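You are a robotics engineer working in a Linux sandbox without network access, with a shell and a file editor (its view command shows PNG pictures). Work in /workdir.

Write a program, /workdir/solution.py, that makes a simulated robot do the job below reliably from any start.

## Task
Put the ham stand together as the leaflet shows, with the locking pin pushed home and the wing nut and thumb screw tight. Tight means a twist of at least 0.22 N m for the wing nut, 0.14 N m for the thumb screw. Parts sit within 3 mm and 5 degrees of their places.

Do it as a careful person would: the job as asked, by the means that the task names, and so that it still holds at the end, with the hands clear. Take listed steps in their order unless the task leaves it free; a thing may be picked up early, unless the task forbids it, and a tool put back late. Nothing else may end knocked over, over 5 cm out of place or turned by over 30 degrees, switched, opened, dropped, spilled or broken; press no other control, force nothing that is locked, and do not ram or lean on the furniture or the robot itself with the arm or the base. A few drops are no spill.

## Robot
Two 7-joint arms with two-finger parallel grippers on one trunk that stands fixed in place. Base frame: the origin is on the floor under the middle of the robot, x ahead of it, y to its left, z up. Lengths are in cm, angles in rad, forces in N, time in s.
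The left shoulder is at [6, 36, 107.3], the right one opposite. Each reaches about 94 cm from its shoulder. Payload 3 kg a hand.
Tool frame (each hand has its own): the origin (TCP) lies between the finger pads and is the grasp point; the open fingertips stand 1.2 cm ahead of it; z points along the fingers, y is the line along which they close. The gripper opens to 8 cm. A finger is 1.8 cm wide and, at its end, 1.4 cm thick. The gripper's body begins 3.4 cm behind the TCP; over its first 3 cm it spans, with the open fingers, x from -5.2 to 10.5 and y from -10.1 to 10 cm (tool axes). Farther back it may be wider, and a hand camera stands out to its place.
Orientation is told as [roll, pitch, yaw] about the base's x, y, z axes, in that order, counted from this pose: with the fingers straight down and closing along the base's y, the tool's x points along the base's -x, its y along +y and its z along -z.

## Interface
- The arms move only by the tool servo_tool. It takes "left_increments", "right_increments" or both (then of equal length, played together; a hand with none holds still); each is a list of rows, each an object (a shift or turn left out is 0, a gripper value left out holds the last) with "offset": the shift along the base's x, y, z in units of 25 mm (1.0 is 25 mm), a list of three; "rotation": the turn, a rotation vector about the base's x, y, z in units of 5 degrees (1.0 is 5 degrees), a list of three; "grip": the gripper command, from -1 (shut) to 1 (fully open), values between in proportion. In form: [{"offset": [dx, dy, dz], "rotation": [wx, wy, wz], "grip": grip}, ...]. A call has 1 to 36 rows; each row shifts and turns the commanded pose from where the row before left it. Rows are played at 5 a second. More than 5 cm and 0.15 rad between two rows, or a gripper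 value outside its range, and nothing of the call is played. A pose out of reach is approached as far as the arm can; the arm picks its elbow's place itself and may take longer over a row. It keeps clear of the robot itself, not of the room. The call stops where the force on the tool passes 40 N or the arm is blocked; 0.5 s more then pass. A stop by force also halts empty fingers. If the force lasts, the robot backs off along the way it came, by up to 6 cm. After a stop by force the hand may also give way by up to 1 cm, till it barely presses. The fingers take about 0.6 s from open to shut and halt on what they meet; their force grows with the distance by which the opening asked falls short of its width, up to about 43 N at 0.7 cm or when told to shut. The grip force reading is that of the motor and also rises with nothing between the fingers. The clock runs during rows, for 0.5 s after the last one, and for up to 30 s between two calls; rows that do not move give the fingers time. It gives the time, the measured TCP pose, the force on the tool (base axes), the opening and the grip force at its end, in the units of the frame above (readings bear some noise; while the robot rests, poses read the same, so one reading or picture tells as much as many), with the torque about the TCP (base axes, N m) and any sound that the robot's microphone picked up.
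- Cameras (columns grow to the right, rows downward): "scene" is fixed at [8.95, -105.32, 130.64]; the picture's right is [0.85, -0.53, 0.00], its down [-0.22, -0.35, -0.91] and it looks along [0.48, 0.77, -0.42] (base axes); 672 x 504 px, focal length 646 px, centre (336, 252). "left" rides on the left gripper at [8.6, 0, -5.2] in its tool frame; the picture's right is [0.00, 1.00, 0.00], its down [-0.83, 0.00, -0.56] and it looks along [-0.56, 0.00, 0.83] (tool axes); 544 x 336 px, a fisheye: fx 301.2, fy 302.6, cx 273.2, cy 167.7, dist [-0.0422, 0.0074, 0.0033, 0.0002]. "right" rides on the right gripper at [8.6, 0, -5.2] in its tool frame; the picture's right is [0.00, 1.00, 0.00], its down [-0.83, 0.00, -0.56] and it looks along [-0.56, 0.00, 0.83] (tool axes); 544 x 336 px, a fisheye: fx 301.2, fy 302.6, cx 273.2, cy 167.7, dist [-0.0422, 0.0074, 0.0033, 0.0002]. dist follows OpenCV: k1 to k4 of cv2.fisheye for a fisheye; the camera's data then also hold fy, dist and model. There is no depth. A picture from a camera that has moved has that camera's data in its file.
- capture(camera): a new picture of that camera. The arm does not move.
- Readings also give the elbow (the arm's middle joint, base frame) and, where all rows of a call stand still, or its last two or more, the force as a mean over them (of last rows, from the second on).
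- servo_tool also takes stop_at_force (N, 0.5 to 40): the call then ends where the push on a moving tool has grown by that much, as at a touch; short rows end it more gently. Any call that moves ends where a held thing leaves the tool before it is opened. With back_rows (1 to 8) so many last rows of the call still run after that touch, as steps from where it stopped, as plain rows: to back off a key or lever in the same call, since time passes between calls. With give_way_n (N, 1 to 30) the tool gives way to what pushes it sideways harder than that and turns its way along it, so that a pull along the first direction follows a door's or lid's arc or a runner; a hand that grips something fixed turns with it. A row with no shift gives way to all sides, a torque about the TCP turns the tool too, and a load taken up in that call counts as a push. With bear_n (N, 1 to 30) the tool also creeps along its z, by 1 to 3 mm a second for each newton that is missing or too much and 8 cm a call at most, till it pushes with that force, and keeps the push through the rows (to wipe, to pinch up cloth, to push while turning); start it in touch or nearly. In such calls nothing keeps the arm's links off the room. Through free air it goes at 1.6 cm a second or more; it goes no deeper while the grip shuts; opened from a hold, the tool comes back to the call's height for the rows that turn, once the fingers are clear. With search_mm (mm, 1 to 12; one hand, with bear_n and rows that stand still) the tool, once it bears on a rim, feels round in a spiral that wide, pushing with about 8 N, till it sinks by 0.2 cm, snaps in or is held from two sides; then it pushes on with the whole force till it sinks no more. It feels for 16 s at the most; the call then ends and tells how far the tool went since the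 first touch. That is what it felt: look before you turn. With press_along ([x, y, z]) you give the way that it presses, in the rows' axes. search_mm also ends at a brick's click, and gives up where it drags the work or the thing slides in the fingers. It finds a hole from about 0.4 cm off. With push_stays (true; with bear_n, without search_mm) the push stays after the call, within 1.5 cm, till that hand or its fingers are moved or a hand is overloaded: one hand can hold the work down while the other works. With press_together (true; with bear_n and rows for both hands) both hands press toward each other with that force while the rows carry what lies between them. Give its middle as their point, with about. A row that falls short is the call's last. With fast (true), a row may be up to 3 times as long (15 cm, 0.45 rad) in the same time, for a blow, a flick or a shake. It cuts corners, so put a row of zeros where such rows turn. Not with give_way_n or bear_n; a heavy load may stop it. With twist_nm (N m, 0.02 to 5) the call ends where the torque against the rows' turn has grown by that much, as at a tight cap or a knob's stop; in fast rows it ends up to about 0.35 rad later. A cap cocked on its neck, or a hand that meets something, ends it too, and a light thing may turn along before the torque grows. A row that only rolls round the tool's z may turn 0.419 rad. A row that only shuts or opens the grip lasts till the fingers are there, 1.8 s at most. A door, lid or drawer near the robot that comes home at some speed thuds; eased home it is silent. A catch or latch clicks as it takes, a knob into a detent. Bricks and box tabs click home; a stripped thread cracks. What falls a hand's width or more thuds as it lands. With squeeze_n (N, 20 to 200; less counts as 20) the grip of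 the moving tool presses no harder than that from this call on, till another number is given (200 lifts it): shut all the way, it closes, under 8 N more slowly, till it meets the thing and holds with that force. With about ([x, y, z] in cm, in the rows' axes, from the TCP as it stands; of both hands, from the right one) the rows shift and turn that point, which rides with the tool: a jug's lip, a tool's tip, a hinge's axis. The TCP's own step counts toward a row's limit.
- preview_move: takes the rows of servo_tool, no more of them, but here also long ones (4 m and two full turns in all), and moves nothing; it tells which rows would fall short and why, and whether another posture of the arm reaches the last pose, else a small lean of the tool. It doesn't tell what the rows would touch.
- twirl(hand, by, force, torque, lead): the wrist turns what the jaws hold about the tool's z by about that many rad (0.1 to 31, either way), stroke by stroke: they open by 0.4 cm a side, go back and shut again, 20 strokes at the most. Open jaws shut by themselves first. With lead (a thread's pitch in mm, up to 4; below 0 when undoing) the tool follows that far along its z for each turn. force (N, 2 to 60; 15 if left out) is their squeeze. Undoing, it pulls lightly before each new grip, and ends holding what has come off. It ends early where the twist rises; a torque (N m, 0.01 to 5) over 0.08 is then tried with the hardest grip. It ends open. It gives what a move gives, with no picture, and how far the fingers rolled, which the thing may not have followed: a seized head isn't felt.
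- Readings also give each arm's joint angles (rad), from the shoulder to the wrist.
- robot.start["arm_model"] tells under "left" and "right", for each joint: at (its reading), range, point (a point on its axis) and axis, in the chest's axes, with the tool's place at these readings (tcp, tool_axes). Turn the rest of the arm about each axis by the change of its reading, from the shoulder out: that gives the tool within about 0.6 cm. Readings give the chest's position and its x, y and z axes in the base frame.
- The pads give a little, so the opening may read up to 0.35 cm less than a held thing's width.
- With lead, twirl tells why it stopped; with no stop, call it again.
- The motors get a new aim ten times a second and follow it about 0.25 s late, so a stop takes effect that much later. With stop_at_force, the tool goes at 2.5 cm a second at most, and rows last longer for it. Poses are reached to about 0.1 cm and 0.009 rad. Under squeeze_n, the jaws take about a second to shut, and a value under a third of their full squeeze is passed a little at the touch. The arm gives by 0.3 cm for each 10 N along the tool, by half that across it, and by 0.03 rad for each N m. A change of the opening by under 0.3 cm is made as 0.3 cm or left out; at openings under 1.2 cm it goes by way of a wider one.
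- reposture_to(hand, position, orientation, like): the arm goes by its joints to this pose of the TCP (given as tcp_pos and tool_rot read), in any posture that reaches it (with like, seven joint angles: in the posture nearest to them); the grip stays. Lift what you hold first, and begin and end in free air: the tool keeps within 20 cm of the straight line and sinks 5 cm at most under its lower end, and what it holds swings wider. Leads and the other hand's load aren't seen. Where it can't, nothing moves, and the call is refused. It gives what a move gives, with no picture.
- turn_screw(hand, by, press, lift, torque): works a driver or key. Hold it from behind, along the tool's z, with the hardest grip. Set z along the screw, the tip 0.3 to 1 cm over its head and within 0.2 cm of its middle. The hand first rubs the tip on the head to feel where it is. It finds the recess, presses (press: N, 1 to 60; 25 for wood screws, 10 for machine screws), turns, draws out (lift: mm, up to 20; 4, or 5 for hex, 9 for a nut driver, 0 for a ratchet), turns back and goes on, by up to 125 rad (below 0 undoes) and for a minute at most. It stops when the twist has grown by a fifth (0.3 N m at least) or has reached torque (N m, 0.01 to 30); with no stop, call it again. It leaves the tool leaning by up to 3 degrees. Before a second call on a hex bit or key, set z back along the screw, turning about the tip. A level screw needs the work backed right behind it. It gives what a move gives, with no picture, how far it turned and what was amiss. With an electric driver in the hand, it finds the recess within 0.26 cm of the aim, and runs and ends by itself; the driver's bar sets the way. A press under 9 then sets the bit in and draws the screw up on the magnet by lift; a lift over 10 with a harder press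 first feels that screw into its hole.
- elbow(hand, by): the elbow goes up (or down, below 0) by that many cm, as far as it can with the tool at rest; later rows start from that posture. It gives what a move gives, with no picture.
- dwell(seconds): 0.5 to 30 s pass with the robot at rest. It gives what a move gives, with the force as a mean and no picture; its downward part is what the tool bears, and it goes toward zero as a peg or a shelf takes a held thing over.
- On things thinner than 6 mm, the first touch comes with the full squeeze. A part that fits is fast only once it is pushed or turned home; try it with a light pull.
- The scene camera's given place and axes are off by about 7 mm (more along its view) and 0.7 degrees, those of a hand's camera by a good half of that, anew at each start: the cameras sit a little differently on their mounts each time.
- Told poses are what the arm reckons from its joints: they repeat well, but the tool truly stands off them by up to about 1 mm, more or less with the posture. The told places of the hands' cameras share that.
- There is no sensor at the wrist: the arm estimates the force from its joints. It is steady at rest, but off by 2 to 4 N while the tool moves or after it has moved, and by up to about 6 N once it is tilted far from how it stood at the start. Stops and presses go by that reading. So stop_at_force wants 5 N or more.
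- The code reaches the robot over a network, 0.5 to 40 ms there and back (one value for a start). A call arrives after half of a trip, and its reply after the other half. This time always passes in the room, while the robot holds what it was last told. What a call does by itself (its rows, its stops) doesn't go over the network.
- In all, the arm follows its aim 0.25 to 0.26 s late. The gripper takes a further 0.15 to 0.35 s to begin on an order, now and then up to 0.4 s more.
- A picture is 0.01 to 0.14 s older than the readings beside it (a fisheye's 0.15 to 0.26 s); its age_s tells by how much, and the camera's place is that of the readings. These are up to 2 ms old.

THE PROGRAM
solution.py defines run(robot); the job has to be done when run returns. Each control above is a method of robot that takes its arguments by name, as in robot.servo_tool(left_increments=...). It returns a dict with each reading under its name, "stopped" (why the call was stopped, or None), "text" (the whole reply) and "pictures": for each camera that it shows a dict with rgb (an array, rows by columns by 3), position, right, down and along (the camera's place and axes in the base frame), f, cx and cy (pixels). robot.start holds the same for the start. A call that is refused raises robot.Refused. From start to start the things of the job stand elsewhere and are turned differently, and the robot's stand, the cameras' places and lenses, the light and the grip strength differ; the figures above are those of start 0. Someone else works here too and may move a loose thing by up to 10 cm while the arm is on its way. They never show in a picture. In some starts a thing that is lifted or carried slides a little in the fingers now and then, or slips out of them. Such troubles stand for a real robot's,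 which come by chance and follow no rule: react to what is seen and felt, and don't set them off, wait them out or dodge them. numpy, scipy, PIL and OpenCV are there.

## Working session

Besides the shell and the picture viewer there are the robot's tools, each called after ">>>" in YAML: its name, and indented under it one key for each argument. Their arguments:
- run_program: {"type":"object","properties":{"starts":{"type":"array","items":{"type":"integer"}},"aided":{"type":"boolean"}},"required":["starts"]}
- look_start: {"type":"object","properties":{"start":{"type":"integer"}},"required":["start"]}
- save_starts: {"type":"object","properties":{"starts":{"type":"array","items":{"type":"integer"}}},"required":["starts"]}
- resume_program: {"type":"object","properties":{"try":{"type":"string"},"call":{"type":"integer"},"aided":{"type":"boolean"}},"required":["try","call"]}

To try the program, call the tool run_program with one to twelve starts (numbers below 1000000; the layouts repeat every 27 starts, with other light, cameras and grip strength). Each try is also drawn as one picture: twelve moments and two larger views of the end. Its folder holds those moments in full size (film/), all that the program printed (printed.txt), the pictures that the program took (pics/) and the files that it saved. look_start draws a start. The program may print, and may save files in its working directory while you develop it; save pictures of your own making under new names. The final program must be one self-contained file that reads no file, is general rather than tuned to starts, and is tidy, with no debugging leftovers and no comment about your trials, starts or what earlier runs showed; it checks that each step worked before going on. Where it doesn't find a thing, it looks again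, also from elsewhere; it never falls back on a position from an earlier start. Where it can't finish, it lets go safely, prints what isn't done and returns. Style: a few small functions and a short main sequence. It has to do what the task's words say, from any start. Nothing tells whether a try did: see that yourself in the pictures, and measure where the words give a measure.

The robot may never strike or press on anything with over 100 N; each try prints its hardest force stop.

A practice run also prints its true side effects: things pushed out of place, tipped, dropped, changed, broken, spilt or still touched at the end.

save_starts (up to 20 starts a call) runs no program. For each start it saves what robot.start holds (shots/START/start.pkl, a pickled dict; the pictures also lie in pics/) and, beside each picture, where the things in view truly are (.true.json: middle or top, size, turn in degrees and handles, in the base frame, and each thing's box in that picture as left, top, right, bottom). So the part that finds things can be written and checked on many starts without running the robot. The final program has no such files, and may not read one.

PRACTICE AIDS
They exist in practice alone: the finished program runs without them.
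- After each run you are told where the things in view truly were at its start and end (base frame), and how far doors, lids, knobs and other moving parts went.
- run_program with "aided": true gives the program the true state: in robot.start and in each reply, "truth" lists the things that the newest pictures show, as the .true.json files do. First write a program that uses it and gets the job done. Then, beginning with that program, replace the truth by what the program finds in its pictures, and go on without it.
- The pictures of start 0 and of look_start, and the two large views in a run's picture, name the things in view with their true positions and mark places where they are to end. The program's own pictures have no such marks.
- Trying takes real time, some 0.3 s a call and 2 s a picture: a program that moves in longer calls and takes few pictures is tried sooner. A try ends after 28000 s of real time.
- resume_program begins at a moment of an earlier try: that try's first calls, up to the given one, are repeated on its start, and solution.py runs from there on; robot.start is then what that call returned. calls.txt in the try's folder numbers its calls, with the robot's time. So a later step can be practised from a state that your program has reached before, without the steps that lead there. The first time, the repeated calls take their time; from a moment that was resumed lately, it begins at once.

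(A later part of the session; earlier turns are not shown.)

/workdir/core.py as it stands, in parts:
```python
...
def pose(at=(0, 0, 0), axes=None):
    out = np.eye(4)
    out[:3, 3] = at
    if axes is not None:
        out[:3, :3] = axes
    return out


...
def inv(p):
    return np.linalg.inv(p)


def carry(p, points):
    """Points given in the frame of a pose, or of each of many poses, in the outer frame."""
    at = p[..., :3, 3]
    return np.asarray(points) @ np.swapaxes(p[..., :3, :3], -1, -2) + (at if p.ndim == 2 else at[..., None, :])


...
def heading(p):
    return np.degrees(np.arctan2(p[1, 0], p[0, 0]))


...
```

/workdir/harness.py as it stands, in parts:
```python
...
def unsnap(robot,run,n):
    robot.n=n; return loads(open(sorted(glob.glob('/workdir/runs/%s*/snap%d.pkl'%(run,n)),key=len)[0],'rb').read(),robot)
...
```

```bash
cd /workdir && cat src/g_steps.py src/h_job.py
```

```text
# ---------------------------------------------------------------- carrying

SQUEEZE = 40
FAINT = .22


def opening(tool, width, things):
    """The widest useful opening of the jaws that is clear at a tool pose."""
    for slack in (2., 1.4):
        if width + slack <= 8 and clearance(carry(tool, hand_points(width + slack))[None], things)[0] > .3:
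            return width + slack
    return min(8, width + SLACK)


def level(part):
    """Of the like poses of a lying round part, takes the one whose line of closing is level."""
    axis = part.pose[:3, 2]
    if part.shape.fold == ROUND and abs(axis[2]) < .95:
        across = unit(np.cross(Z, axis))
        part.pose = pose(part.pose[:3, 3], np.c_[np.cross(across, axis), across, axis])


def pick(bench, leg, part):
    """Takes a part by the grasp of a leg and lifts it."""
    arm, grasp = leg.arm, leg.grasp
    bench.park(bench.other(arm))
    things = bench.obstacles(arm, part)
    part.pose = visit(arm, part.shape, leg.source, [grasp], things)[1][0]
    arm.shunned.append(part.pose @ grasp.tool)
    arm.grip(opening(part.pose @ grasp.tool, grasp.width, things + [part]))
    arm.travel(part.pose @ grasp.tool @ shift(z=-grasp.back), things + [part])
    if bench.measure({part: on_top(.3, np.degrees(.3 / part.shape.radius))}, [View(arm)])[0] < FAINT:
        arm.shunned.pop()
        raise Trouble('the %s is not where it was' % part.name)
    tool = part.pose @ grasp.tool
    arm.move(tool @ shift(z=-grasp.back))
    arm.move(tool @ shift(z=-2), step=.7)
    arm.move(tool, step=.5, stop_at_force=10)
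    if apart(arm.tool, tool)[0] > .5:
        raise Trouble('the hand met something on its way to the ' + part.name)
    arm.settle(tool)
    arm.grip(0, squeeze_n=SQUEEZE)
    if abs(arm.width + .08 - grasp.width) > .4:
        raise Trouble('the jaws missed the ' + part.name)
    arm.held, arm.hold, arm.leg = part, inv(arm.tool) @ part.pose, leg._replace(source=Stop(part.pose, LIFT))
    arm.hold[1, 3] -= (arm.hold @ grasp.tool)[1, 3]
    arm.move(shift(*leg.source.way) @ arm.tool, step=.7)
    bench.measure({part: in_hand(arm)}, [View(arm)])


def withdraw(bench, arm, part):
    """Opens the jaws and draws the hand back from a part."""
    arm.held = None
    arm.grip(opening(arm.tool, arm.width + .1, bench.obstacles(arm)))
    points = carry(inv(arm.tool) @ part.pose, part.shape.skin)
    arm.move(arm.tool @ shift(z=min(-3.5, points[abs(points[:, 0]) < 2.2, 2].min(initial=0) - 2.5)), step=1)


def hover(bench, arm, stop, receiver, over):
    """Brings the held part so far over a stop, by the look of both, and tells where it is to go."""
    part = arm.held
    place = inv(receiver.pose) @ visit(arm, part.shape, stop, [arm.leg.grasp], bench.obstacles(arm))[1][0]
    bench.travel(arm, shift(*stop.way) @ receiver.pose @ place @ inv(arm.hold))
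    free = spread((.15, .15, .05), .6) if receiver.name in LEAFLET else on_top(.15, .6)
    for loose in (1.5, .5):
        views = [View(arm)]
        held, taker = bench.measure({part: in_hand(arm, loose), receiver: free}, views)
        if held < FAINT:
            bench.measure({part: in_hand(arm, 4)}, views)
        if taker < FAINT:
            raise Trouble('the %s is not where it was' % receiver.name)
        arm.move(shift(*unit(stop.way) * (over + .3)) @ receiver.pose @ place @ inv(arm.hold), step=.5)
    return receiver.pose @ place


def lower(arm, goal, over):
    """Lowers the held part to a pose, feeling round if it lands on a rim; tells how far above that it stays."""
    def height():
        return (arm.held.pose - goal)[2, 3]

    arm.settle(shift(z=over + .2) @ goal @ inv(arm.hold))
    if arm.move(shift(z=-.1) @ goal @ inv(arm.hold), step=.2, stop_at_force=6):
        arm.bear(-Z, 5)
        if height() > max(.4, over - .5):
            arm.bear(-Z, 6, rows=2, search_mm=3)
        if height() > .3:
            arm.move(shift(z=-.1 - height()) @ arm.tool, step=.2, stop_at_force=8)
    return height()


def put_down(bench, arm, stop):
    """Leaves the held part at a stop on the board, the base or the table, and sees how it has come to rest."""
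    part = arm.held
    top = min((bench.things[name] for name in ('board', 'base')), key=lambda top: clearance(stop.pose[None, None, :3, 3], [top], far=50.))
    over = part.shape.stroke if part.name in HOLDERS and apart(stop.pose, top.pose @ HOLDERS[part.name])[0] < .5 else .3
    lower(arm, hover(bench, arm, stop, top, over), over)
    withdraw(bench, arm, part)
    if bench.measure({part: spread((.3, .3, .1), np.degrees(.2 / part.shape.radius))}, [View(arm)])[0] < SURE:
        locate(bench, part, [], [part.pose])


def stops_for(bench, part):
    """Where a part can wait."""
    board, base = bench.things['board'], bench.things['base']
    tops = [(board, [(x, y, 1.4) for x in (-14, -7, 0, 7, 14) for y in (-11, -4, 3)]),
            (base, [(x, y, 2.8) for x in (-18, -8, 0, 8) for y in (-5.6, 5.6)] + [(0, 0, 2.55), (8, 0, 2.8)])]
    holder = [Stop(board.pose @ HOLDERS[part.name], LIFT, 3)] if part.shape in (SCREW, PIN, UPRIGHT) else []
    return holder + waysides(part.shape, tops, bench.obstacles(None, part))


def make_room(bench, part):
    """Moves the loose part that lies nearest to a part out of the way."""
    points = carry(part.pose, part.shape.skin)[None]
    loose = [bench.things[name] for name in LEAFLET if name not in bench.done + [part.name]]
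    for other in sorted(loose, key=lambda other: clearance(points, [other], far=10.))[:2]:
        level(other)
        for stop in stops_for(bench, other):
            if clearance(points, [Thing('', other.shape, stop.pose)], far=12.) > max(6, clearance(points, [other], far=6.) + 4):
                leg = plan(bench.arms, other.shape, Stop(other.pose, LIFT), stop, [], bench.obstacles(None, other))
                if leg.arm:
                    pick(bench, leg, other)
                    return put_down(bench, leg.arm, stop)
    raise Trouble('there is no way to grasp the %s and carry it to its place' % part.name)


def fetch(bench, part, target, apt):
    """Gets a part into a hand by a grasp that suits its target, with stops on the way if need be; tells the arm."""
    for _ in range(5):
        level(part)
        leg = plan(bench.arms, part.shape, Stop(part.pose, LIFT), target, stops_for(bench, part), bench.obstacles(None, part), apt)
        if not leg.arm:
            make_room(bench, part)
            continue
        pick(bench, leg, part)
        if leg.target is target:
            return leg.arm
        put_down(bench, leg.arm, leg.target)
    raise Trouble('the %s gets no nearer to its place' % part.name)


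# ---------------------------------------------------------------- the steps

def place_of(bench, part):
    _, receiver, place = LEAFLET[part.name]
    return bench.things[receiver].pose @ place


def offset(bench, part):
    """How far a part is out of its place along its way in and across it, and by how many degrees it is turned."""
    off, kind = inv(place_of(bench, part)) @ part.pose, part.shape
    if kind.fold == ROUND or kind is NUT:
        off = off @ turn(Z, -heading(off))
    return off[2, 3], np.hypot(*off[:2, 3]), min(apart(off, like)[1] for like in turns(kind.fold))


def seated(bench, part, out=0.):
    """Whether a part is in its place, or no farther than so much from it on its way in."""
    height, aside, angle = offset(bench, part)
    return -.3 < height < .25 + out and aside < .25 + out / 10 and angle < 4 + np.degrees(.1 / part.shape.radius) + 4 * out


def inspect(bench, arm, part, out=0.):
    """Checks by eye that a part is seated; in doubt, from more sides."""
    views, receiver = [View(arm)], bench.things[LEAFLET[part.name][1]]
    for _ in range(3):
        loose = {part: spread(.15, np.degrees(.1 / part.shape.radius)), receiver: on_top(.05, .2)}
        if bench.measure(loose, views)[0] > SEEN - .04 and seated(bench, part, out):
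            return
        views.append(bench.look(arm, part.middle, 14 + part.shape.radius, views))
    raise Trouble('the %s is not in its place' % part.name)


def offer(bench, part, apt=lambda arm, grasp: True):
    """Brings a part before its place; tells the arm and the place."""
    kind, receiver, _ = LEAFLET[part.name]
    goal = place_of(bench, part)
    target = Stop(goal, goal[:3, 2] * (kind.stroke + 1.2), 0, 2 * ROUND if kind is NUT else None)
    arm = fetch(bench, part, target, apt)
    return arm, hover(bench, arm, target, bench.things[receiver], kind.stroke)


def stand_in(bench, part):
    """Stands a part in or on the part that takes it."""
    if not seated(bench, part):
        arm, goal = offer(bench, part)
        if lower(arm, goal, part.shape.stroke) > .45:
            raise Trouble('the %s does not go in' % part.name)
        part.pose = goal
        withdraw(bench, arm, part)
        inspect(bench, arm, part)


def turn_base(bench):
    """Slides the base round by its socket, so that the pin can go in from the near side."""
    base, arm = bench.things['base'], bench.arms[1]
    centre = shift(*carry(bench.first[0], (BOARD.high[0] + base.shape.radius + .6, 14.7 - base.shape.radius, 0)))
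    path = [base.pose] + [centre @ turn(Z, yaw) for yaw in np.linspace(heading(base.pose) % 360, 270, 25)]
    holds = [shift(-13.5, 0, 6.2) @ turn(Z, yaw) @ DOWN for yaw in (0, 180)]
    hold = min(holds, key=lambda hold: arm.chain.solve(path @ hold)[1].max())
    bench.park(bench.other(arm))
    arm.grip(8)
    bench.travel(arm, shift(z=4) @ base.pose @ hold)
    if bench.measure({base: on_top()}, [View(arm)])[0] < FAINT:
        raise Trouble('the base is not where it was')
    arm.move(shift(z=3) @ base.pose @ hold)
    arm.move(base.pose @ hold, step=.5, stop_at_force=10)
    arm.grip(0, squeeze_n=100)
    stopped = arm.width < 5.5 or arm.follow(between([arm.tool, *(path @ hold)[1:]], .8))
    base.pose = arm.tool @ inv(hold)
    arm.grip(8)
    arm.move(shift(z=5) @ arm.tool)
    if stopped:
        raise Trouble('the base does not slide round')


def hold_base(bench, arm, things):
    """Presses the base down with shut fingertips, as near to the socket as there is room."""
    spots = itertools.product((-7.5, -4, 0, 4, 7.5), (-5.8, 5.8), range(0, 360, 30), (0, 15))
    tools = np.array([shift(x, y, 3.5) @ turn(Z, yaw) @ turn(X, lean) @ DOWN @ shift(z=-1.25) for x, y, yaw, lean in spots])
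    costs = tools[:, 0, 3] / 8
    tools = bench.things['base'].pose @ tools
    costs += tool_costs(arm, tools, 0 * costs, LIFT, things)
    if np.isinf(costs.min()):
        raise Trouble('the %s hand finds no room to hold the base' % arm.side)
    arm.grip(0, squeeze_n=20)
    arm.travel(shift(z=2) @ tools[costs.argmin()], things)
    arm.move(shift(z=-.4) @ tools[costs.argmin()], step=.5)
    arm.bear(-Z, 28, rows=14, push_stays=True)


def lock(bench, pin):
    """Pushes the pin home with the left hand while the right one holds the base."""
    if seated(bench, pin):
        return
    arm, goal = offer(bench, pin, lambda arm, grasp: arm is bench.arms[0])
    helper, way, body = bench.other(arm), goal[:3, 2], arm.body()
    swept = [Thing(body.name, body.shape, shift(*at) @ body.pose) for k in (0, 6.5) for at in (-k * way, -k * way - 3 * Y)]
    hold_base(bench, helper, bench.obstacles(helper) + swept)
    arm.settle(goal @ shift(z=PIN.stroke + .2) @ inv(arm.hold))
    for force in (15, 22, 28):
        arm.move(goal @ shift(z=-.2) @ inv(arm.hold), step=.3, stop_at_force=force)
        arm.bear(-way, force, **dict(rows=2, search_mm=3) if offset(bench, pin)[0] > 1 else {})
        bench.measure({pin: in_hand(arm), bench.things['base']: on_top(.1, .5)}, [View(arm)])
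        if offset(bench, pin)[0] < .15:
            break
    if not seated(bench, pin):
        raise Trouble('the pin does not go home')
    withdraw(bench, arm, pin)
    helper.move(shift(z=4) @ helper.tool, step=.7)
    inspect(bench, arm, pin)


def turning_room(bench, part, reach):
    """The arm that can best turn a part from above, the tool's pose where a stroke begins, and the stroke in degrees."""
    seat, options = place_of(bench, part) @ shift(z=reach), []
    tools = np.array([seat @ turn(Z, -yaw) @ DOWN for yaw in range(0, 360, 10)])
    for arm in bench.arms:
        widths = np.full(len(tools), part.shape.grasps[0].width + .7)
        costs = tool_costs(arm, tools, widths, Z * part.shape.stroke, bench.obstacles(None, part))
        for first, count in itertools.product(range(len(tools)), (6, 8, 10, 14, 20)):
            options.append((np.roll(costs, -first)[:count + 1].max() + 25 / count, arm, inv(place_of(bench, part)) @ tools[first], 10 * count))
    cost, *best = min(options, key=lambda option: option[0])
    if np.isinf(cost):
        raise Trouble('no hand has room to turn the ' + part.name)
    return best


def stroke(arm, arc, pace, idle, tight):
    """Grips and turns through an arc, in small steps once the twist rises; tells whether it got tight."""
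    start, twist, before = arm.tool, 0, [jaws(0)]
    for _ in range(30):
        left = arc - (heading(inv(start) @ arm.tool) + 30) % 360 + 30
        if left < 5 or twist > tight:
            break
        if arm.roll(min(left, 5 if twist > .25 else arc), pace, before, squeeze_n=30, twist_nm=.45) or twist > .25:
            twist = arm.twist(3) - np.median(idle)
        before = []
    return twist > tight


def tighten(bench, part, reach, tight):
    """Turns a part down its thread stroke by stroke till the twist has risen by so many N m."""
    arm, first, arc = turning_room(bench, part, reach)
    width, receiver, idle = part.shape.grasps[0].width + 1.5, bench.things[LEAFLET[part.name][1]], []

    def tool(above=0.):
        return place_of(bench, part) @ shift(z=max(0, offset(bench, part)[0]) + above) @ first

    bench.park(bench.other(arm))
    arm.grip(width)
    bench.travel(arm, tool(3))
    if bench.measure({part: spread(.1, 2), receiver: spread((.15, .15, .05), .6)}, [View(arm)]).min() < FAINT:
        raise Trouble('the %s is not where it was' % part.name)
    arm.move(tool(), step=.7)
    for count in range(round(360 * (offset(bench, part)[0] / PITCH + 3) / arc * 1.3)):
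        idle.append(arm.twist(1 if count else 4))
        if stroke(arm, arc, 20 if offset(bench, part)[0] > .35 else 8, idle, tight):
            break
        turned = (heading(inv(tool()) @ arm.tool) + 30) % 360 - 30
        part.pose = part.pose @ shift(z=-min(PITCH * turned / 360, offset(bench, part)[0]))
        arm.roll(-turned, 22, [jaws(width)], [row_for(arm.tool @ turn(Z, -turned), tool())])
        if count % 4 == 3:
            bench.measure({part: spread((.03, .03, .15), (.5, .5, 60))}, [View(arm)])
    else:
        raise Trouble('the %s does not get tight' % part.name)
    arm.grip(width)
    arm.move(shift(z=3) @ arm.tool, step=.7)
    return arm


def screw_on(bench, part):
    """Sets a part on its thread and turns it tight."""
    kind = part.shape
    if not seated(bench, part, kind.stroke - .2):
        arm, goal = offer(bench, part)
        arm.settle(goal @ shift(z=kind.stroke + .2) @ inv(arm.hold))
        arm.bear(-Z, 5, rows=10)
        withdraw(bench, arm, part)
        inspect(bench, arm, part, kind.stroke - .2)
    inspect(bench, tighten(bench, part, *THREADS[kind]), part)


PITCH = .125
THREADS = {NUT: (1.7, .6), SCREW: (3.95, .5)}
STEPS = {PIN: lock, NUT: screw_on, SCREW: screw_on}


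# ---------------------------------------------------------------- the job

ATTEMPTS = 5


def let_go(bench):
    """After trouble: puts back what a hand holds, opens the jaws and draws the hands back."""
    for arm in bench.arms:
        with contextlib.suppress(Trouble, arm.robot.Refused):
            if arm.held:
                height, aside, _ = offset(bench, arm.held)
                if aside < 1 and height < arm.held.shape.stroke + 1:
                    arm.move(shift(*place_of(bench, arm.held)[:3, 2] * (arm.held.shape.stroke + 1 - height)) @ arm.tool, step=.4)
                put_down(bench, arm, arm.leg.source)
        with contextlib.suppress(Trouble, arm.robot.Refused):
            if arm.held:
                bench.travel(arm, shift(*LIFT) @ arm.leg.source.pose @ inv(arm.hold))
        with contextlib.suppress(Trouble, arm.robot.Refused):
            if arm.held:
                arm.move(shift(z=TABLE - carry(arm.held.pose, arm.held.shape.corners)[:, 2].min()) @ arm.tool, step=.3, stop_at_force=6)
        arm.held = None
        if arm.tool[2, 3] < TABLE + 34:
            arm.grip(arm.width + 1.2)
            arm.move(arm.tool @ shift(z=-3.5), step=.7, stop_at_force=15)


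def install(bench, name):
    """Puts a part in its place; after trouble it looks at everything again and tries anew."""
    for attempt in range(ATTEMPTS):
        try:
            if attempt or not bench.things:
                take_stock(bench, name if attempt else None)
            if not bench.done and bench.things['base'].pose[1, 0] > -.7:
                turn_base(bench)
                take_stock(bench)
            STEPS.get(LEAFLET[name][0], stand_in)(bench, bench.things[name])
            bench.done.append(name)
            return True
        except (Trouble, bench.arms[0].robot.Refused) as trouble:
            print('Trouble with the %s: %s' % (name, trouble))
            let_go(bench)
    return False


def run(robot):
    bench = Bench(robot)
    for name in LEAFLET:
        for arm in bench.arms:
            arm.shunned.clear()
        if not install(bench, name):
            break
    for arm in bench.arms:
        with contextlib.suppress(Trouble, KeyError):
            bench.park(arm)
    left = [name for name in LEAFLET if name not in bench.done]
    print('Not done: ' + ', '.join(left) if left else 'The ham stand is together.')
```

```bash
cd /workdir && cat dv.py harness.py tv.py t15.py fake.py lay.py build.py solution.py
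```

```text
"dev only: runs core.run with a trace file, snapshots and a picture log"
from harness import *
import harness,builtins
TR=open('trace.txt','w',buffering=1); T0=time.time()
def tr(*a):
    r=CUR.get('robot'); builtins.print('%4d %4.0f %4.0f'%(r.n,r.last.get('clock',0),time.time()-T0) if r else '',*a,file=TR)
harness.print=tr
def both(*a): tr(*a); builtins.print(CUR['robot'].n,*a)
core.print=both
def wrap(o,name,pre=None,post=None):
    f=getattr(o,name)
    def g(*a,**k):
        x=pre(*a,**k) if pre else None
        r=f(*a,**k)
        if post: post(r,x,*a,**k)
        return r
    setattr(o,name,g)
def terr(t):
    c=[np.array(x['centre']) for x in CUR['robot'].last.get('truth') or [] if NAMES.get(x['name']) and NAMES[x['name']] in t.name]
    return str(min((t.middle-x for x in c),key=np.linalg.norm).round(1)) if c else ''
def fmt(g): return '%s %s'%(g[:3].round(2),np.degrees(g[3:]).round(1))
def postm(r,x,bench,loose,views,**k):
    if sys._getframe(2).f_code.co_name not in('guesses','confirm'):
        for t,sc,b in zip(loose,r,x): tr('    fit@%s v%d %s %.2f d%s e%s'%(sys._getframe(2).f_code.co_name,len(LOG)-1,t.name,sc,fmt(gap(b@shift(*t.shape.middle),t.pose@shift(*t.shape.middle))),terr(t)))
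wrap(Bench,'measure',lambda b,loose,*a,**k:[t.pose for t in loose],postm)
def prepick(bench,leg,part): tr('  pick',part.name,leg.arm.side,'cost %.1f w%.2f'%(leg.cost,leg.grasp.width),'at',leg.grasp.tool[:3,3].round(2),'z',leg.grasp.tool[:3,2].round(2),'to',leg.target.pose[:3,3].round())
wrap(core,'pick',prepick,lambda r,x,b,leg,p:tr('   held',leg.arm.width,'tilt %.0f'%np.degrees(np.arccos(-leg.arm.tool[2,2].clip(-1,1)))))
wrap(core,'lower',None,lambda r,x,arm,goal,over:tr('   lowered',fmt(gap(goal,arm.held.pose))))
def postbear(r,x,arm,*a,**k): tr('   bear',arm.side,a[1],k.get('search_mm',''),fmt(gap(x,arm.tool)),r[arm.side+'_contact_force'],np.round(offset(CUR['bench'],arm.held),2) if arm.held else '')
wrap(Arm,'bear',lambda arm,*a,**k:arm.tool,postbear)
wrap(Arm,'twist',None,lambda r,x,arm,n:n>1 and tr('   twist',n,round(r,2),arm.width))
wrap(core,'stroke',lambda arm,*a:arm.tool,lambda r,x,arm,arc,pace,idle,t:tr('   stroke %.0f of %d idle %.2f w%.2f'%(apart(x,arm.tool)[1],arc,np.median(idle),arm.width),CUR['robot'].last[arm.side+'_contact_force'],r))
wrap(core,'inspect',None,lambda r,x,b,arm,p,*a:tr('   inspected',np.round(offset(b,p),2)))
wrap(core,'take_stock',lambda *a:tr('stock',a[1:]),lambda r,x,b,*a:(tr('stocked'),snap(CUR['robot'],b,'stock')))
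wrap(core,'scrutinize',None,lambda r,x,b,p,*a:tr('   close',p.name,round(r[0],2),r[1][:3,3].round(1)))
wrap(core,'calibrate',None,lambda r,x,b,v:tr('   cal',r.round(2),' '.join(t.name[:3]+terr(t) for t in b.things.values())))
wrap(core,'let_go',lambda b:tr('   at',' '.join('%s:%d'%(f.name,f.lineno) for f in traceback.extract_tb(sys.exc_info()[2]) if f.name!='g')))
def preinstall(b,name): CUR.update(bench=b,tag=name); tr('INSTALL',name)
def postinstall(r,x,b,name): snap(CUR['robot'],b,name); pickle.dump(LOG,open('log.pkl','wb'))
wrap(core,'install',preinstall,postinstall)
def go(f):
    def run(robot):
        CUR['robot']=robot=Robot(robot)
        try: f(robot)
        except Exception: both(traceback.format_exc()[-900:])
        finally: pickle.dump(LOG,open('log.pkl','wb')); both('clock %.0f real %.0f'%(robot.last.get('clock',0),time.time()-T0))
    return run
"dev only: logging, snapshots and truth seeds"
import sys,os,pickle,io,time,traceback,glob
sys.path.insert(0,'/workdir')
import core
from core import *
from lay import NAMES,SH,truepose,layout
np.set_printoptions(precision=3,suppress=True,linewidth=200)
SHAPES={k:v for k,v in vars(core).items() if isinstance(v,Solid)}
class Robot:
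    def __init__(s,r): s.r=r; s.start=r.start; s.Refused=r.Refused; s.n=0; s.truth={}; s.texts=[]; s.up(r.start)
    def up(s,r):
        for t in r.get('truth',[]) or []: s.truth[t['name'],round(t['centre'][1]/4) if 'block' in t['name'] else 0]=t
        s.last={**s.__dict__.get("last",{}),**r}
    def __getattr__(s,k):
        f=getattr(s.r,k)
        def g(**kw):
            r=f(**kw); s.n+=1; s.up(r)
            ex=[l for l in r['text'].split('\n') if l.strip() and 'joints allow' not in l and not l.startswith(('left_','right_','chest','clock','head','stops so far'))]
            ex=[l.replace("the commanded pose now lies on the row's line, as far along as the tool got","").replace("the force on the tool changed by as much as was asked","force") for l in ex]
            if ex and k not in('capture','preview_move'): print('   [%d %s] %s'%(s.n,k,' | '.join(ex)[:400]))
            return r
        return g
def dumps(o):
    f=io.BytesIO(); p=pickle.Pickler(f); ids={id(v):k for k,v in SHAPES.items()}
    p.persistent_id=lambda x:'robot' if isinstance(x,Robot) else ids.get(id(x)); p.dump(o); return f.getvalue()
def loads(b,robot=None):
    u=pickle.Unpickler(io.BytesIO(b)); u.persistent_load=lambda k:robot if k=='robot' else SHAPES[k]; return u.load()
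LOG=[]; CUR={}
_init=View.__init__
def init(s,arm):
    _init(s,arm); b=CUR.get('bench')
    LOG.append(dict(n=arm.robot.n,side=arm.side,lens=s.lens,tool=s.tool,width=arm.width,mount=arm.mount,held=arm.held and arm.held.name,tag=CUR.get('tag'),things={k:t.pose for k,t in b.things.items()} if b else {},truth=list(arm.robot.truth.values())))
    s.log=LOG[-1]
View.__init__=init
_fit=core.fit
def fit2(loose,views,others,*a,**kw):
    r=_fit(loose,views,others,*a,**kw)
    for v in views:
        if hasattr(v,'log'): v.log.setdefault('fits',{}).update({t.name:(t.pose,float(x)) for t,x in zip(loose,r)}); v.log['mount']=v.arm.mount
    return r
core.fit=fit2
def snap(robot,o,tag=''):
    open('snap%d.pkl'%robot.n,'wb').write(dumps(o)); print('== snap',robot.n,tag)
def unsnap(robot,run,n):
    robot.n=n; return loads(open(sorted(glob.glob('/workdir/runs/%s*/snap%d.pkl'%(run,n)),key=len)[0],'rb').read(),robot)
def main(go):
    def run(robot):
        t=time.time()
        try: go(Robot(robot))
        except Exception: print(traceback.format_exc()[-900:])
        finally: pickle.dump(LOG,open('log.pkl','wb')); print('real %.0fs'%(time.time()-t))
    return run
def seed(bench,s):
    bench.things=layout(s%27)
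    for t in bench.things.values():
        if getattr(t.shape,'fold',1)==ROUND and abs(t.pose[2,2])<.95:
            z=t.pose[:3,2]; y=unit(np.cross(Z,z)); t.pose[:3,:3]=np.c_[np.cross(y,z),y,z]
def whichstart(): return int(os.getcwd().split('start')[-1].split('_')[0])
class Offline(View):
    def __init__(s,l,arm=None):
        s.lens,s.tool,s.error,s.log=l['lens'],l['tool'],np.zeros(6),l
        s.arm=arm or type('A',(),dict(mount=l['mount'],side=l['side']))()
        s.blinds=[Thing('finger',FINGER_SOLID,s.tool@f) for f in fingers(l['width'])]
        s.image=cv2.GaussianBlur(255*(s.lens['rgb'].astype(np.float32)/255)**1.5,(0,0),.7); s.size=np.array(s.image.shape[1::-1]); s.discount([])
def things_of(l,fitted=True):
    T={k:Thing(k,SH[k],p) for k,p in l['things'].items()}
    if fitted:
        for k,(p,_) in l.get('fits',{}).items():
            if k in SH: T[k]=Thing(k,SH[k],p)
    return T
def picture(v,things,others=(),size=520,crop=None,gamma=.7,pad=15,label='',dots=True):
    from PIL import Image,ImageDraw
    uv=[v.outline(t,others)[1] for t in things]; lo,hi=np.zeros(2,int),v.size
    if crop is not None:
        c=np.vstack([v.pixels(carry(t.pose,t.shape.corners)) if isinstance(t,Thing) else v.pixels(np.array(t)) for t in crop]); lo=np.clip(c.min(0)-pad,0,v.size-20).astype(int); hi=np.clip(c.max(0)+pad,lo+20,v.size).astype(int)
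    k=size/max(hi-lo); a=(255*(v.lens['rgb'][lo[1]:hi[1],lo[0]:hi[0]]/255.)**gamma).astype(np.uint8)
    im=Image.fromarray(a).resize((int((hi[0]-lo[0])*k),int((hi[1]-lo[1])*k)),Image.BICUBIC); d=ImageDraw.Draw(im)
    if dots:
      for u,col in zip(uv,itertools.cycle([(0,255,0),(255,0,255),(0,255,255),(255,255,0)])):
        for x,y in (u-lo+.5)*k: d.rectangle([x-.5,y-.5,x+.5,y+.5],fill=col)
    d.text((2,2),label,fill=(255,0,0)); return im
def tile(ims,f='/tmp/a.png',width=1600):
    from PIL import Image
    x=y=h=0; pos=[]
    for im in ims:
        if x+im.width>width: x=0;y+=h+2;h=0
        pos.append((x,y)); x+=im.width+2; h=max(h,im.height)
    W=Image.new('RGB',(width,y+h))
    for im,p in zip(ims,pos): W.paste(im,p)
    W.save(f)
def getlog(run): return pickle.load(open(sorted(glob.glob('/workdir/runs/%s*/log.pkl'%run),key=len)[0],'rb'))
"tv.py RUN from to [all]: compact trace"
import sys,glob,re
f=glob.glob('/workdir/runs/%s/trace.txt'%sys.argv[1])[0]; a,b=int(sys.argv[2]),int(sys.argv[3])
for l in open(f):
    m=re.match(r'\s*(\d+)\s+(\d+)\s+(\d+) (.*)',l)
    if not m or not a<=int(m[1])<=b or 'snap' in l or 'stocked' in l: continue
    t=re.sub(r'stops so far: \d+, the hardest at \d+ N( \| )?','',m[4].strip()).strip()
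    if t.endswith(('servo_tool]','dwell]')) or t.startswith(('held','lowered','stock','cal')) and len(sys.argv)<5 or re.search(r'hand\): force;',t): continue
    if t.startswith('fit@') and len(sys.argv)<5:
        sc=float(re.search(r' (\d\.\d\d) d',t)[1]); e=[abs(float(x)) for x in re.findall(r'-?\d+\.\d*',t.split(' e')[-1])] if ' e[' in t else []
        if sc>.33 and max(e+[0])<.25 or 'scrut' in t: continue
    if t.startswith('cal'): t=t.split(']')[0]
    t=re.sub(r'\s+',' ',t).replace('[ ','[').replace(' ]',']').replace('-0. ','0 ').replace('0. ','0 ').replace('-0.]','0]').replace('0.]','0]').replace('servo_tool','').replace('fit@','').replace('stopped in row','stop@').replace('the commanded pose is now the measured one','')
    print(m[1],t[:190])
"offline: the whole job on the kinematic stand-in.  t15.py all|fir,sec LAYOUTS"
from fake import *
import contextlib,warnings; warnings.simplefilter('ignore')
core.rough_fit=lambda*a:0
def wrap(name,pre=None,post=None):
    f=getattr(core,name)
    def g(*a,**k):
        if pre: pre(*a,**k)
        r=f(*a,**k)
        if post: post(r,*a,**k)
        return r
    setattr(core,name,g)
def say(t): CUR['txt']+=t
def prepick(bench,leg,part): leg.arm.robot.want=leg.grasp.width; say(leg.arm.side[0]+('[%s]'%part.name[:3] if part.name!=CUR['name'] else ''))
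wrap('pick',prepick,lambda r,bench,leg,part:say('%.0f(%.0f)'%(np.degrees(np.arccos(-leg.arm.tool[2,2].clip(-1,1))),leg.cost)))
wrap('turn_base',lambda bench:(say('TURN '),setattr(bench.arms[0].robot,'want',6.25)))
wrap('hold_base',None,lambda r,bench,arm,t:say('H%.0f,%.0f'%tuple(carry(inv(bench.things['base'].pose),arm.tool[:3,3])[:2])))
wrap('turning_room',None,lambda r,*a:say(' T%s%d'%(r[0].side[0],r[2])))
def stock(bench,doubted=None):
    if not bench.things: seed(bench,CUR['s'])
core.take_stock=stock
def bear(arm,way,n,**k):
    if arm.held and arm.held.shape in(NUT,SCREW): arm.move(shift(z=-.7)@arm.tool)
Arm.bear=bear
def twist(arm,n): return 1. if n==3 else 0
Arm.twist=twist
_roll=Arm.roll
def roll(arm,deg,*a,**k):
    _roll(arm,deg,*a,**k); b=CUR['bench']; p=b.things[CUR['name']]; CUR['strokes']+=deg>0
    if CUR['strokes']>2: p.pose=place_of(b,p); return 'torque'
Arm.roll=roll
def let_go(bench):
    say('FAIL(%s@%s)'%(str(sys.exc_info()[1])[:40],'/'.join(f.name for f in traceback.extract_tb(sys.exc_info()[2])[1:] if f.name not in 'g')))
    open('/tmp/fail_%d_%s.pkl'%(CUR['s'],CUR['name'][:3]),'wb').write(dumps((bench,bench.arms[0].robot.s))); _let_go(bench)
_let_go=core.let_go; core.let_go=let_go
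for s in map(int,sys.argv[2:]):
    robot=Fake(s); bench=Bench(robot); t0=time.time(); CUR.update(txt='',s=s,bench=bench); stock(bench); bench.fences()
    with contextlib.redirect_stdout(io.StringIO()):
      for n in LEAFLET:
        CUR.update(name=n,strokes=0)
        for a in bench.arms: a.shunned=[]
        if n[:3] in sys.argv[1] or sys.argv[1]=='all': say(' '+n[:3]+':'); ok=install(bench,n)
        elif not bench.done and bench.things['base'].pose[1,0]>0: robot.want=6.25; turn_base(bench)
        bench.things[n].pose=place_of(bench,bench.things[n]); bench.done+=[n]*(n not in bench.done)
      for a in bench.arms: bench.park(a)
    print(s,'%.0fs %dr'%(time.time()-t0,robot.rows),CUR['txt'],flush=True); LOG.clear()
"dev only: kinematic stand-in for the robot; no pictures"
from harness import *
import harness
class Fake(Robot):
    class Refused(Exception): pass
    def __init__(s,k):
        s.start=pickle.load(open(f'/workdir/shots/{k}/start.pkl','rb')); s.s={a:b for a,b in s.start.items() if a not in('pictures','arm_model')}; s.n=0; s.truth={}; s.rows=0; s.last=s.s
        s.ch={h:Chain(s.start,h) for h in('left','right')}; s.want=0; s.worst=(9,None)
        for h,c in s.ch.items(): c.low,c.high=np.transpose(s.start['arm_model'][h]['range'])+[[.03],[-.03]]; c.low[3]=.5
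    def dwell(s,**k): s.n+=1; return dict(s.s,stopped=None,text='')
    def capture(s,camera): s.n+=1; return dict(text='',pictures={camera:s.start['pictures'][camera]})
    def servo_tool(s,about=None,**k):
        s.n+=1
        for h,c in s.ch.items():
            rows=k.get(h+'_increments'); 
            if not rows: continue
            assert len(rows)<=36
            T=read_pose(s.s,h); q=np.array(s.s[h+'_joint angles']); s.rows+=len(rows)
            for r in rows:
                st=np.r_[np.array(r.get('offset',(0,0,0)))*2.5,np.radians(r.get('rotation',(0,0,0)))*5]
                assert np.linalg.norm(st[:3])<5 and np.linalg.norm(st[3:])<.42
                T=nudge(T,st); q=c.solve(T[None],q,pull=0,rounds=3)[0][0]
                if 'grip' in r: s.s[h+'_grip_width']=max((r['grip']+1)*4,s.want-.08 if r['grip']<=-1 else 0)
            T=c.forward(q[None])[0][0]; s.s[h+'_tcp_pos']=list(T[:3,3]); s.s[h+'_tool_rot']=list(Rotation.from_matrix((T@turn(Y,180))[:3,:3]).as_euler('xyz')); s.s[h+'_joint angles']=list(q)
        return dict(s.s,stopped=None,text='')
core.fit=lambda loose,*a,**k:np.ones(len(loose))*.5
def fromsnap(run,n):
    k=int(glob.glob('/workdir/runs/%s*'%run)[0].split('start')[-1]); robot=Fake(k%27); bench=unsnap(robot,run,n)
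    for a in bench.arms:
        h=a.side; robot.s.update({h+'_tcp_pos':list(a.tool[:3,3]),h+'_tool_rot':list(Rotation.from_matrix((a.tool@turn(Y,180))[:3,:3]).as_euler('xyz')),h+'_joint angles':list(a.joints),h+'_grip_width':a.width})
    return robot,bench
Fake.twirl=lambda s,**k:dict(s.s,stopped=None,text='')
"true layouts from saved shots (dev only)"
import json,glob,pickle
from core import *
NAMES={'ham stand base':'base','upright arm':'upright','locking pin':'pin','steel spike':'spike','drip dish':'dish','hoof collar':'collar','brass washer':'washer','wing nut':'wing nut','thumb screw':'thumb screw','ham stand parts board':'board','cradle block':'block'}
SH={'base':BASE,'board':BOARD,'block':BLOCK,**{n:k[0] for n,k in LEAFLET.items()}}
def truepose(t):
    n=NAMES[t['name']]; sh=SH[n]; R=turn(Z,t['yaw'])@turn(X,t.get('tilt',0))
    if n=='pin': R=turn(Z,t['yaw'])@turn(X,90)
    return shift(*t['centre'])@R@shift(*-sh.middle)
def truths(s):
    T={}
    for k in (s,s+27,s-27):
      for f in glob.glob(f'/workdir/shots/{k}/pics/*.true.json'):
        for t in json.load(open(f))['things']:
            if t['name'] in NAMES: T.setdefault((t['name'],round(t['centre'][1]/4) if 'block' in t['name'] else 0),t)
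    return list(T.values())
def layout(s):
    out={}
    for t in sorted(truths(s),key=lambda t:t['centre'][1]):
        n=NAMES[t['name']]; m=n if n!='block' else ('first block' if 'first block' not in out else 'second block')
        out[m]=Thing(m,SH[n],truepose(t))
    for (k,n),p in pickle.load(open('/workdir/leaning.pkl','rb')).items():
        if k==s: out[n].pose=p
    return out
import sys,glob
files=sorted(glob.glob('/workdir/src/*.py'))
src=''.join(open(f).read() for f in files)
open('/workdir/core.py','w').write(src)
if 'final' in sys.argv: open('/workdir/solution.py','w').write(src)
import sys; sys.path.insert(0,'/workdir')
from dv import *
core.ATTEMPTS=2
@go
def run(robot):
    bench=Bench(robot)
    for name in LEAFLET:
        for arm in bench.arms: arm.shunned.clear()
        if not core.install(bench,name):
            if name in('upright','collar') or bench.missing: break
            bench.done.append(name)
    for arm in bench.arms: bench.park(arm)
```

```bash
cd /workdir && cat why.py why2.py v1.py; ls runs/029_start*/snap*; python tv.py 029_start2 0 135
```

```text
"offline: why grasps fail.  why.py LAYOUT PART [src|tgt]"
from fake import *
import warnings; warnings.simplefilter('ignore')
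def setup(s,name):
    bench=Bench(Fake(s)); seed(bench,s)
    for n,(kind,on,place) in LEAFLET.items():
        if n[:3]==name[:3]: break
        bench.things[n].pose=bench.things[on].pose@place
    G=bench.things[on].pose@place; way=kind.stroke+1.2
    if kind is NUT: G=G@turn(Z,90)
    part=bench.things[n]; level(part); return bench,part,Stop(part.pose,LIFT),Stop(G,G[:3,2]*way,0,24 if kind is NUT else None)
def table(bench,part,stop,label,show=8):
    things=bench.obstacles(None,part); k=part.shape; out={}
    for arm in bench.arms:
        c,likes=visit(arm,k,stop,k.grasps,things); out[arm.side]=c; groups={}
        for g,x in zip(k.grasps,c):
            if np.isfinite(x):
                key=(tuple((g.tool[:3,1]).round().astype(int).tolist()),int(round(np.degrees(np.arctan2(g.tool[:3,2]@np.cross(abs(g.tool[:3,1]),-Z),-g.tool[2,2]))))); groups[key]=min(groups.get(key,99),x)
        print(' ',label,arm.side,' '.join('%s%s%d:%.0f'%('-+'[sum(a)>0],'xyz'[np.argmax(np.abs(a))],b,x) for (a,b),x in sorted(groups.items())))
    return out
if __name__=='__main__':
  for s in map(int,sys.argv[2:]):
    bench,part,a,b=setup(s,sys.argv[1]); print(s,part.name,a.pose[:3,3].round(),b.pose[:3,3].round()); table(bench,part,a,'src'); table(bench,part,b,'tgt')
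from why import *
def reasons(bench,part,stop,arm,sel=lambda g:True,turns=None):
    things=bench.obstacles(None,part); k=part.shape; rows={}
    for i,t in enumerate(things):
        if t.name=='fence': t.name='f%d'%(i-len(things)+5)
    for g in filter(sel,k.grasps):
      for j,like in enumerate(stop.pose@core.turns(stop.fold or k.fold)):
        tool=like@g.tool
        if tool[2,2]>.6: continue
        why=[]; (q,),(c,)=arm.chain.solve(tool[None])
        for lab,m in (('',tool),('b',tool@shift(z=-BACK)),('w',shift(*stop.way)@tool)):
            (q2,),(c2,)=arm.chain.solve(m[None],q,pull=0,rounds=4)
            if np.isinf(c2): why.append('IK'+lab)
            for t in things:
                r=clearance(carry(m[None],hand_points(g.width+SLACK)),[t])[0]; r2=clearance(arm.chain.balls(q2[None]),[t],arm.chain.RADII)[0] if np.isfinite(c2) else 1
                if min(r,r2)<.08: why.append('%s%s%s%.1f'%(t.name[:3],'*'*int(r2<r),lab,min(r,r2)))
            if why: break
        key=('xyz'[np.argmax(abs(g.tool[:3,1]))],*np.round(tool[:3,2],1).tolist())
        sc=sum(1 if 'IK' in w else .1-float(w[w.rindex('-'):]) if '-' in w else .1 for w in why)
        if key not in rows or sc<rows[key][0]: rows[key]=(sc,why,(g.tool[:3,3]).round(1))
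    for key,(sc,why,at) in sorted(rows.items(),key=lambda r:r[1][0])[:10]: print('   ',key,at,why)
if __name__=='__main__':
  for s in map(int,sys.argv[4:]):
    bench,part,a,b=setup(s,sys.argv[1]); print(s,part.name); reasons(bench,part,a if sys.argv[2]=='src' else b,bench.arms[sys.argv[3]=='r'])
from harness import *
L=getlog(sys.argv[1]); ims=[]; size=int(sys.argv[3]) if len(sys.argv)>3 else 530
for i in eval(sys.argv[2]):
    l=L[i]; v=Offline(l); T=things_of(l); f=[T[k] for k in l.get('fits',{}) if k in T]
    crop=[t for t in f if t.name not in('base','board','upright')] if len(sys.argv)>4 else None
    ims.append(picture(v,f,T.values(),size,crop or None,pad=int(sys.argv[4]) if len(sys.argv)>4 else 0,label='%d n%d %s %s'%(i%len(L),l['n'],l['side'],l['tag'])))
tile(ims); print(len(L))
runs/029_start0/snap104.pkl
runs/029_start0/snap312.pkl
runs/029_start0/snap470.pkl
runs/029_start0/snap500.pkl
runs/029_start0/snap68.pkl
runs/029_start0/snap789.pkl
runs/029_start0/snap855.pkl
runs/029_start1/snap1232.pkl
runs/029_start1/snap127.pkl
runs/029_start1/snap1346.pkl
runs/029_start1/snap1350.pkl
runs/029_start1/snap153.pkl
runs/029_start1/snap180.pkl
runs/029_start1/snap249.pkl
runs/029_start1/snap281.pkl
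runs/029_start1/snap375.pkl
runs/029_start1/snap431.pkl
runs/029_start1/snap523.pkl
runs/029_start1/snap554.pkl
runs/029_start1/snap605.pkl
runs/029_start1/snap610.pkl
runs/029_start1/snap67.pkl
runs/029_start1/snap742.pkl
runs/029_start1/snap95.pkl
runs/029_start10/snap1058.pkl
runs/029_start10/snap116.pkl
runs/029_start10/snap1219.pkl
runs/029_start10/snap171.pkl
runs/029_start10/snap329.pkl
runs/029_start10/snap356.pkl
runs/029_start10/snap391.pkl
runs/029_start10/snap423.pkl
runs/029_start10/snap626.pkl
runs/029_start10/snap784.pkl
runs/029_start10/snap819.pkl
runs/029_start10/snap86.pkl
runs/029_start10/snap870.pkl
runs/029_start2/snap130.pkl
runs/029_start2/snap144.pkl
runs/029_start2/snap222.pkl
runs/029_start2/snap234.pkl
runs/029_start2/snap266.pkl
runs/029_start2/snap297.pkl
runs/029_start2/snap327.pkl
runs/029_start2/snap564.pkl
runs/029_start2/snap718.pkl
runs/029_start2/snap745.pkl
runs/029_start2/snap77.pkl
runs/029_start2/snap778.pkl
runs/029_start2/snap906.pkl
0 INSTALL first block
43 close upright 0.58 [78.4 27.4 81.4]
52 close collar 0.56 [67. 26.6 81.5]
61 close wing nut 0.47 [52.9 9.9 81.2]
70 close dish 0.46 [58.7 32.6 81.5]
85 [85 ] stop@ 28 (right hand): the held thing left the tool; 
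87 Trouble with the first block: the base does not slide round
87 at install:1453 turn_base:1305
```

```bash
cd /workdir && sed -n '/^ *7[0-9] /,/^ *145 /p' runs/029_start2/trace.txt | cut -c1-260 | grep -v 'fit@scr' | head -30; sed -n '78,90p;131,145p' runs/029_start2/calls.txt | cut -c1-330
```

```text
  70  223  381    close dish 0.46 [58.7 32.6 81.5]
  77  240  404    cal [0.59 0.56 0.49 0.55 0.62 0.6  0.5  0.54 0.6  0.56 0.49 0.49] boa bas[0.  0.1 0. ] pin[-0.1  0.1  0. ] spi[0. 0. 0.] fir[0.  0.  0.1] sec[0.  0.  0.1] thu[-0.  0.  0.] was[-0.   0.1  0. ] upr[-0.   0.   0.1] col[0.  0.1 0.1] win[-0.1  0.1
  77  240  404 stocked
  77  240  404 == snap 77 stock
  81  256  418     fit@turn_base v24 base 0.46 d[ 0.07 -0.06  0.02] [-0.   0.  -0.1] e[ 0.1 -0.   0. ]
  85  267  440    [85 servo_tool] stopped in row 28 (right hand): the held thing left the tool; the commanded pose is now the measured one
  87  271  446 Trouble with the first block: the base does not slide round
  87  271  446    at install:1453 turn_base:1305
  91  277  450 stock ('first block',)
 124  352  532    cal [0.48 0.56] boa bas[0. 0. 0.]
 130  365  548    cal [0.62 0.56 0.35 0.44 0.54 0.53 0.61 0.57 0.52 0.36 0.37 0.53] boa bas[ 0.  0. -0.] upr[ 0.2 -0.3  0.2] pin[-0.1  0.1  0. ] col[0.  0.1 0.1] spi[-0. -0.  0.] fir[0.  0.1 0. ] sec[0.1 0.1 0. ] thu[-0.  0.  0.] win[0.3 0.3 0.2] dis[ 0.1 -1.1
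 130  365  548 stocked
 130  365  548 == snap 130 stock
 134  374  556     fit@turn_base v37 base 0.49 d[ 0.06 -0.02 -0.01] [-0.  -0.1  0. ] e[ 0.1  0.  -0. ]
 138  387  572    [138 servo_tool] stopped in row 35 (right hand): the held thing left the tool; the commanded pose is now the measured one
 140  391  576 Trouble with the first block: the base does not slide round
 140  391  576    at install:1453 turn_base:1305
 144  397  581 == snap 144 first block
 144  397  581 INSTALL second block
 144  397  582   pick second block right cost 7.0 w6.00 at [ 0.   -0.88  3.98] z [ 0.    0.71 -0.71] to [ 49. -26.  83.]
 149  408  593     fit@pick v38 second block 0.66 d[-0.05 -0.14  0.04] [ 0.1 -0.1 -0.1] e[ 0.  -0.1  0.1]
 161  420  609     fit@pick v39 second block 0.76 d[-0.05 -0.03 -0.1 ] [ 0.1 -0.3  0.4] e[-0.  -0.1 -0. ]
 161  420  609    held 5.95 tilt 45
 165  435  633     fit@hover v40 second block 0.55 d[-0.01  0.   -0.03] [-0.   0.2 -0.1] e[ 0.  -0.1  0. ]
 165  435  633     fit@hover v40 base 0.10 d[ 0.29  0.14 -0.02] [ 0.  -0.  -0.1] e[-5.5 -9.   0. ]
 165  435  633 Trouble with the second block: the base is not where it was
 165  435  633    at install:1455 stand_in:1277 offer:1271 hover:1163
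 171  452  659     fit@hover v41 second block 0.75 d[-0.   -0.02  0.07] [ 0.4  0.2 -0. ] e[ 0. -0.  0.]
 171  452  659     fit@hover v41 board 0.60 d[-0.06 -0.01  0.03] [-0.1 -0.1  0.1] e[-0.1  0.   0. ]
 174  455  664     fit@hover v42 second block 0.76 d[ 0.   -0.    0.01] [ 0.2 -0.  -0. ] e[-0.  -0.   0.1]
78 247.4 s servo_tool
79 255.2 s servo_tool
80 256.2 s dwell
81 256.3 s capture
82 257.4 s servo_tool
83 259.3 s servo_tool
84 261.2 s servo_tool
85 267.2 s servo_tool
86 269.9 s servo_tool
87 271.4 s servo_tool
88 272.4 s servo_tool
89 274.3 s servo_tool
90 275.2 s servo_tool
131 368.8 s servo_tool
132 373.4 s servo_tool
133 374.4 s dwell
134 374.5 s capture
135 375.6 s servo_tool
136 377.3 s servo_tool
137 379.4 s servo_tool
138 387.0 s servo_tool
139 389.5 s servo_tool
140 391.1 s servo_tool
141 392.0 s servo_tool
142 393.9 s servo_tool
143 394.9 s servo_tool
144 396.8 s servo_tool
145 399.4 s servo_tool
```

```bash
cd /workdir && cat > /tmp/x1.py <<'E'
from harness import *
for n in (77,130,144,222):
    b=unsnap(type('R',(),{})(),'029_start2',n); B=b.things['base'].pose; bd=b.first[0]
    print(n,'base',B[:3,3].round(1),round(heading(B),1),'local',carry(inv(bd),B[:3,3]).round(1),'socket',carry(B,(-13.5,0,0)).round(1), 'board',b.things['board'].pose[:3,3].round(1))
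E
PYTHONPATH=. python /tmp/x1.py; python v1.py 029_start2 "[24,37]" 700
```

```text
189Traceback (most recent call last):
  File "/tmp/x1.py", line 1, in <module>
    from harness import *
  File "/workdir/harness.py", line 4, in <module>
    import core
  File "/workdir/core.py", line 7, in <module>
    import cv2
ModuleNotFoundError: No module named 'cv2'
```

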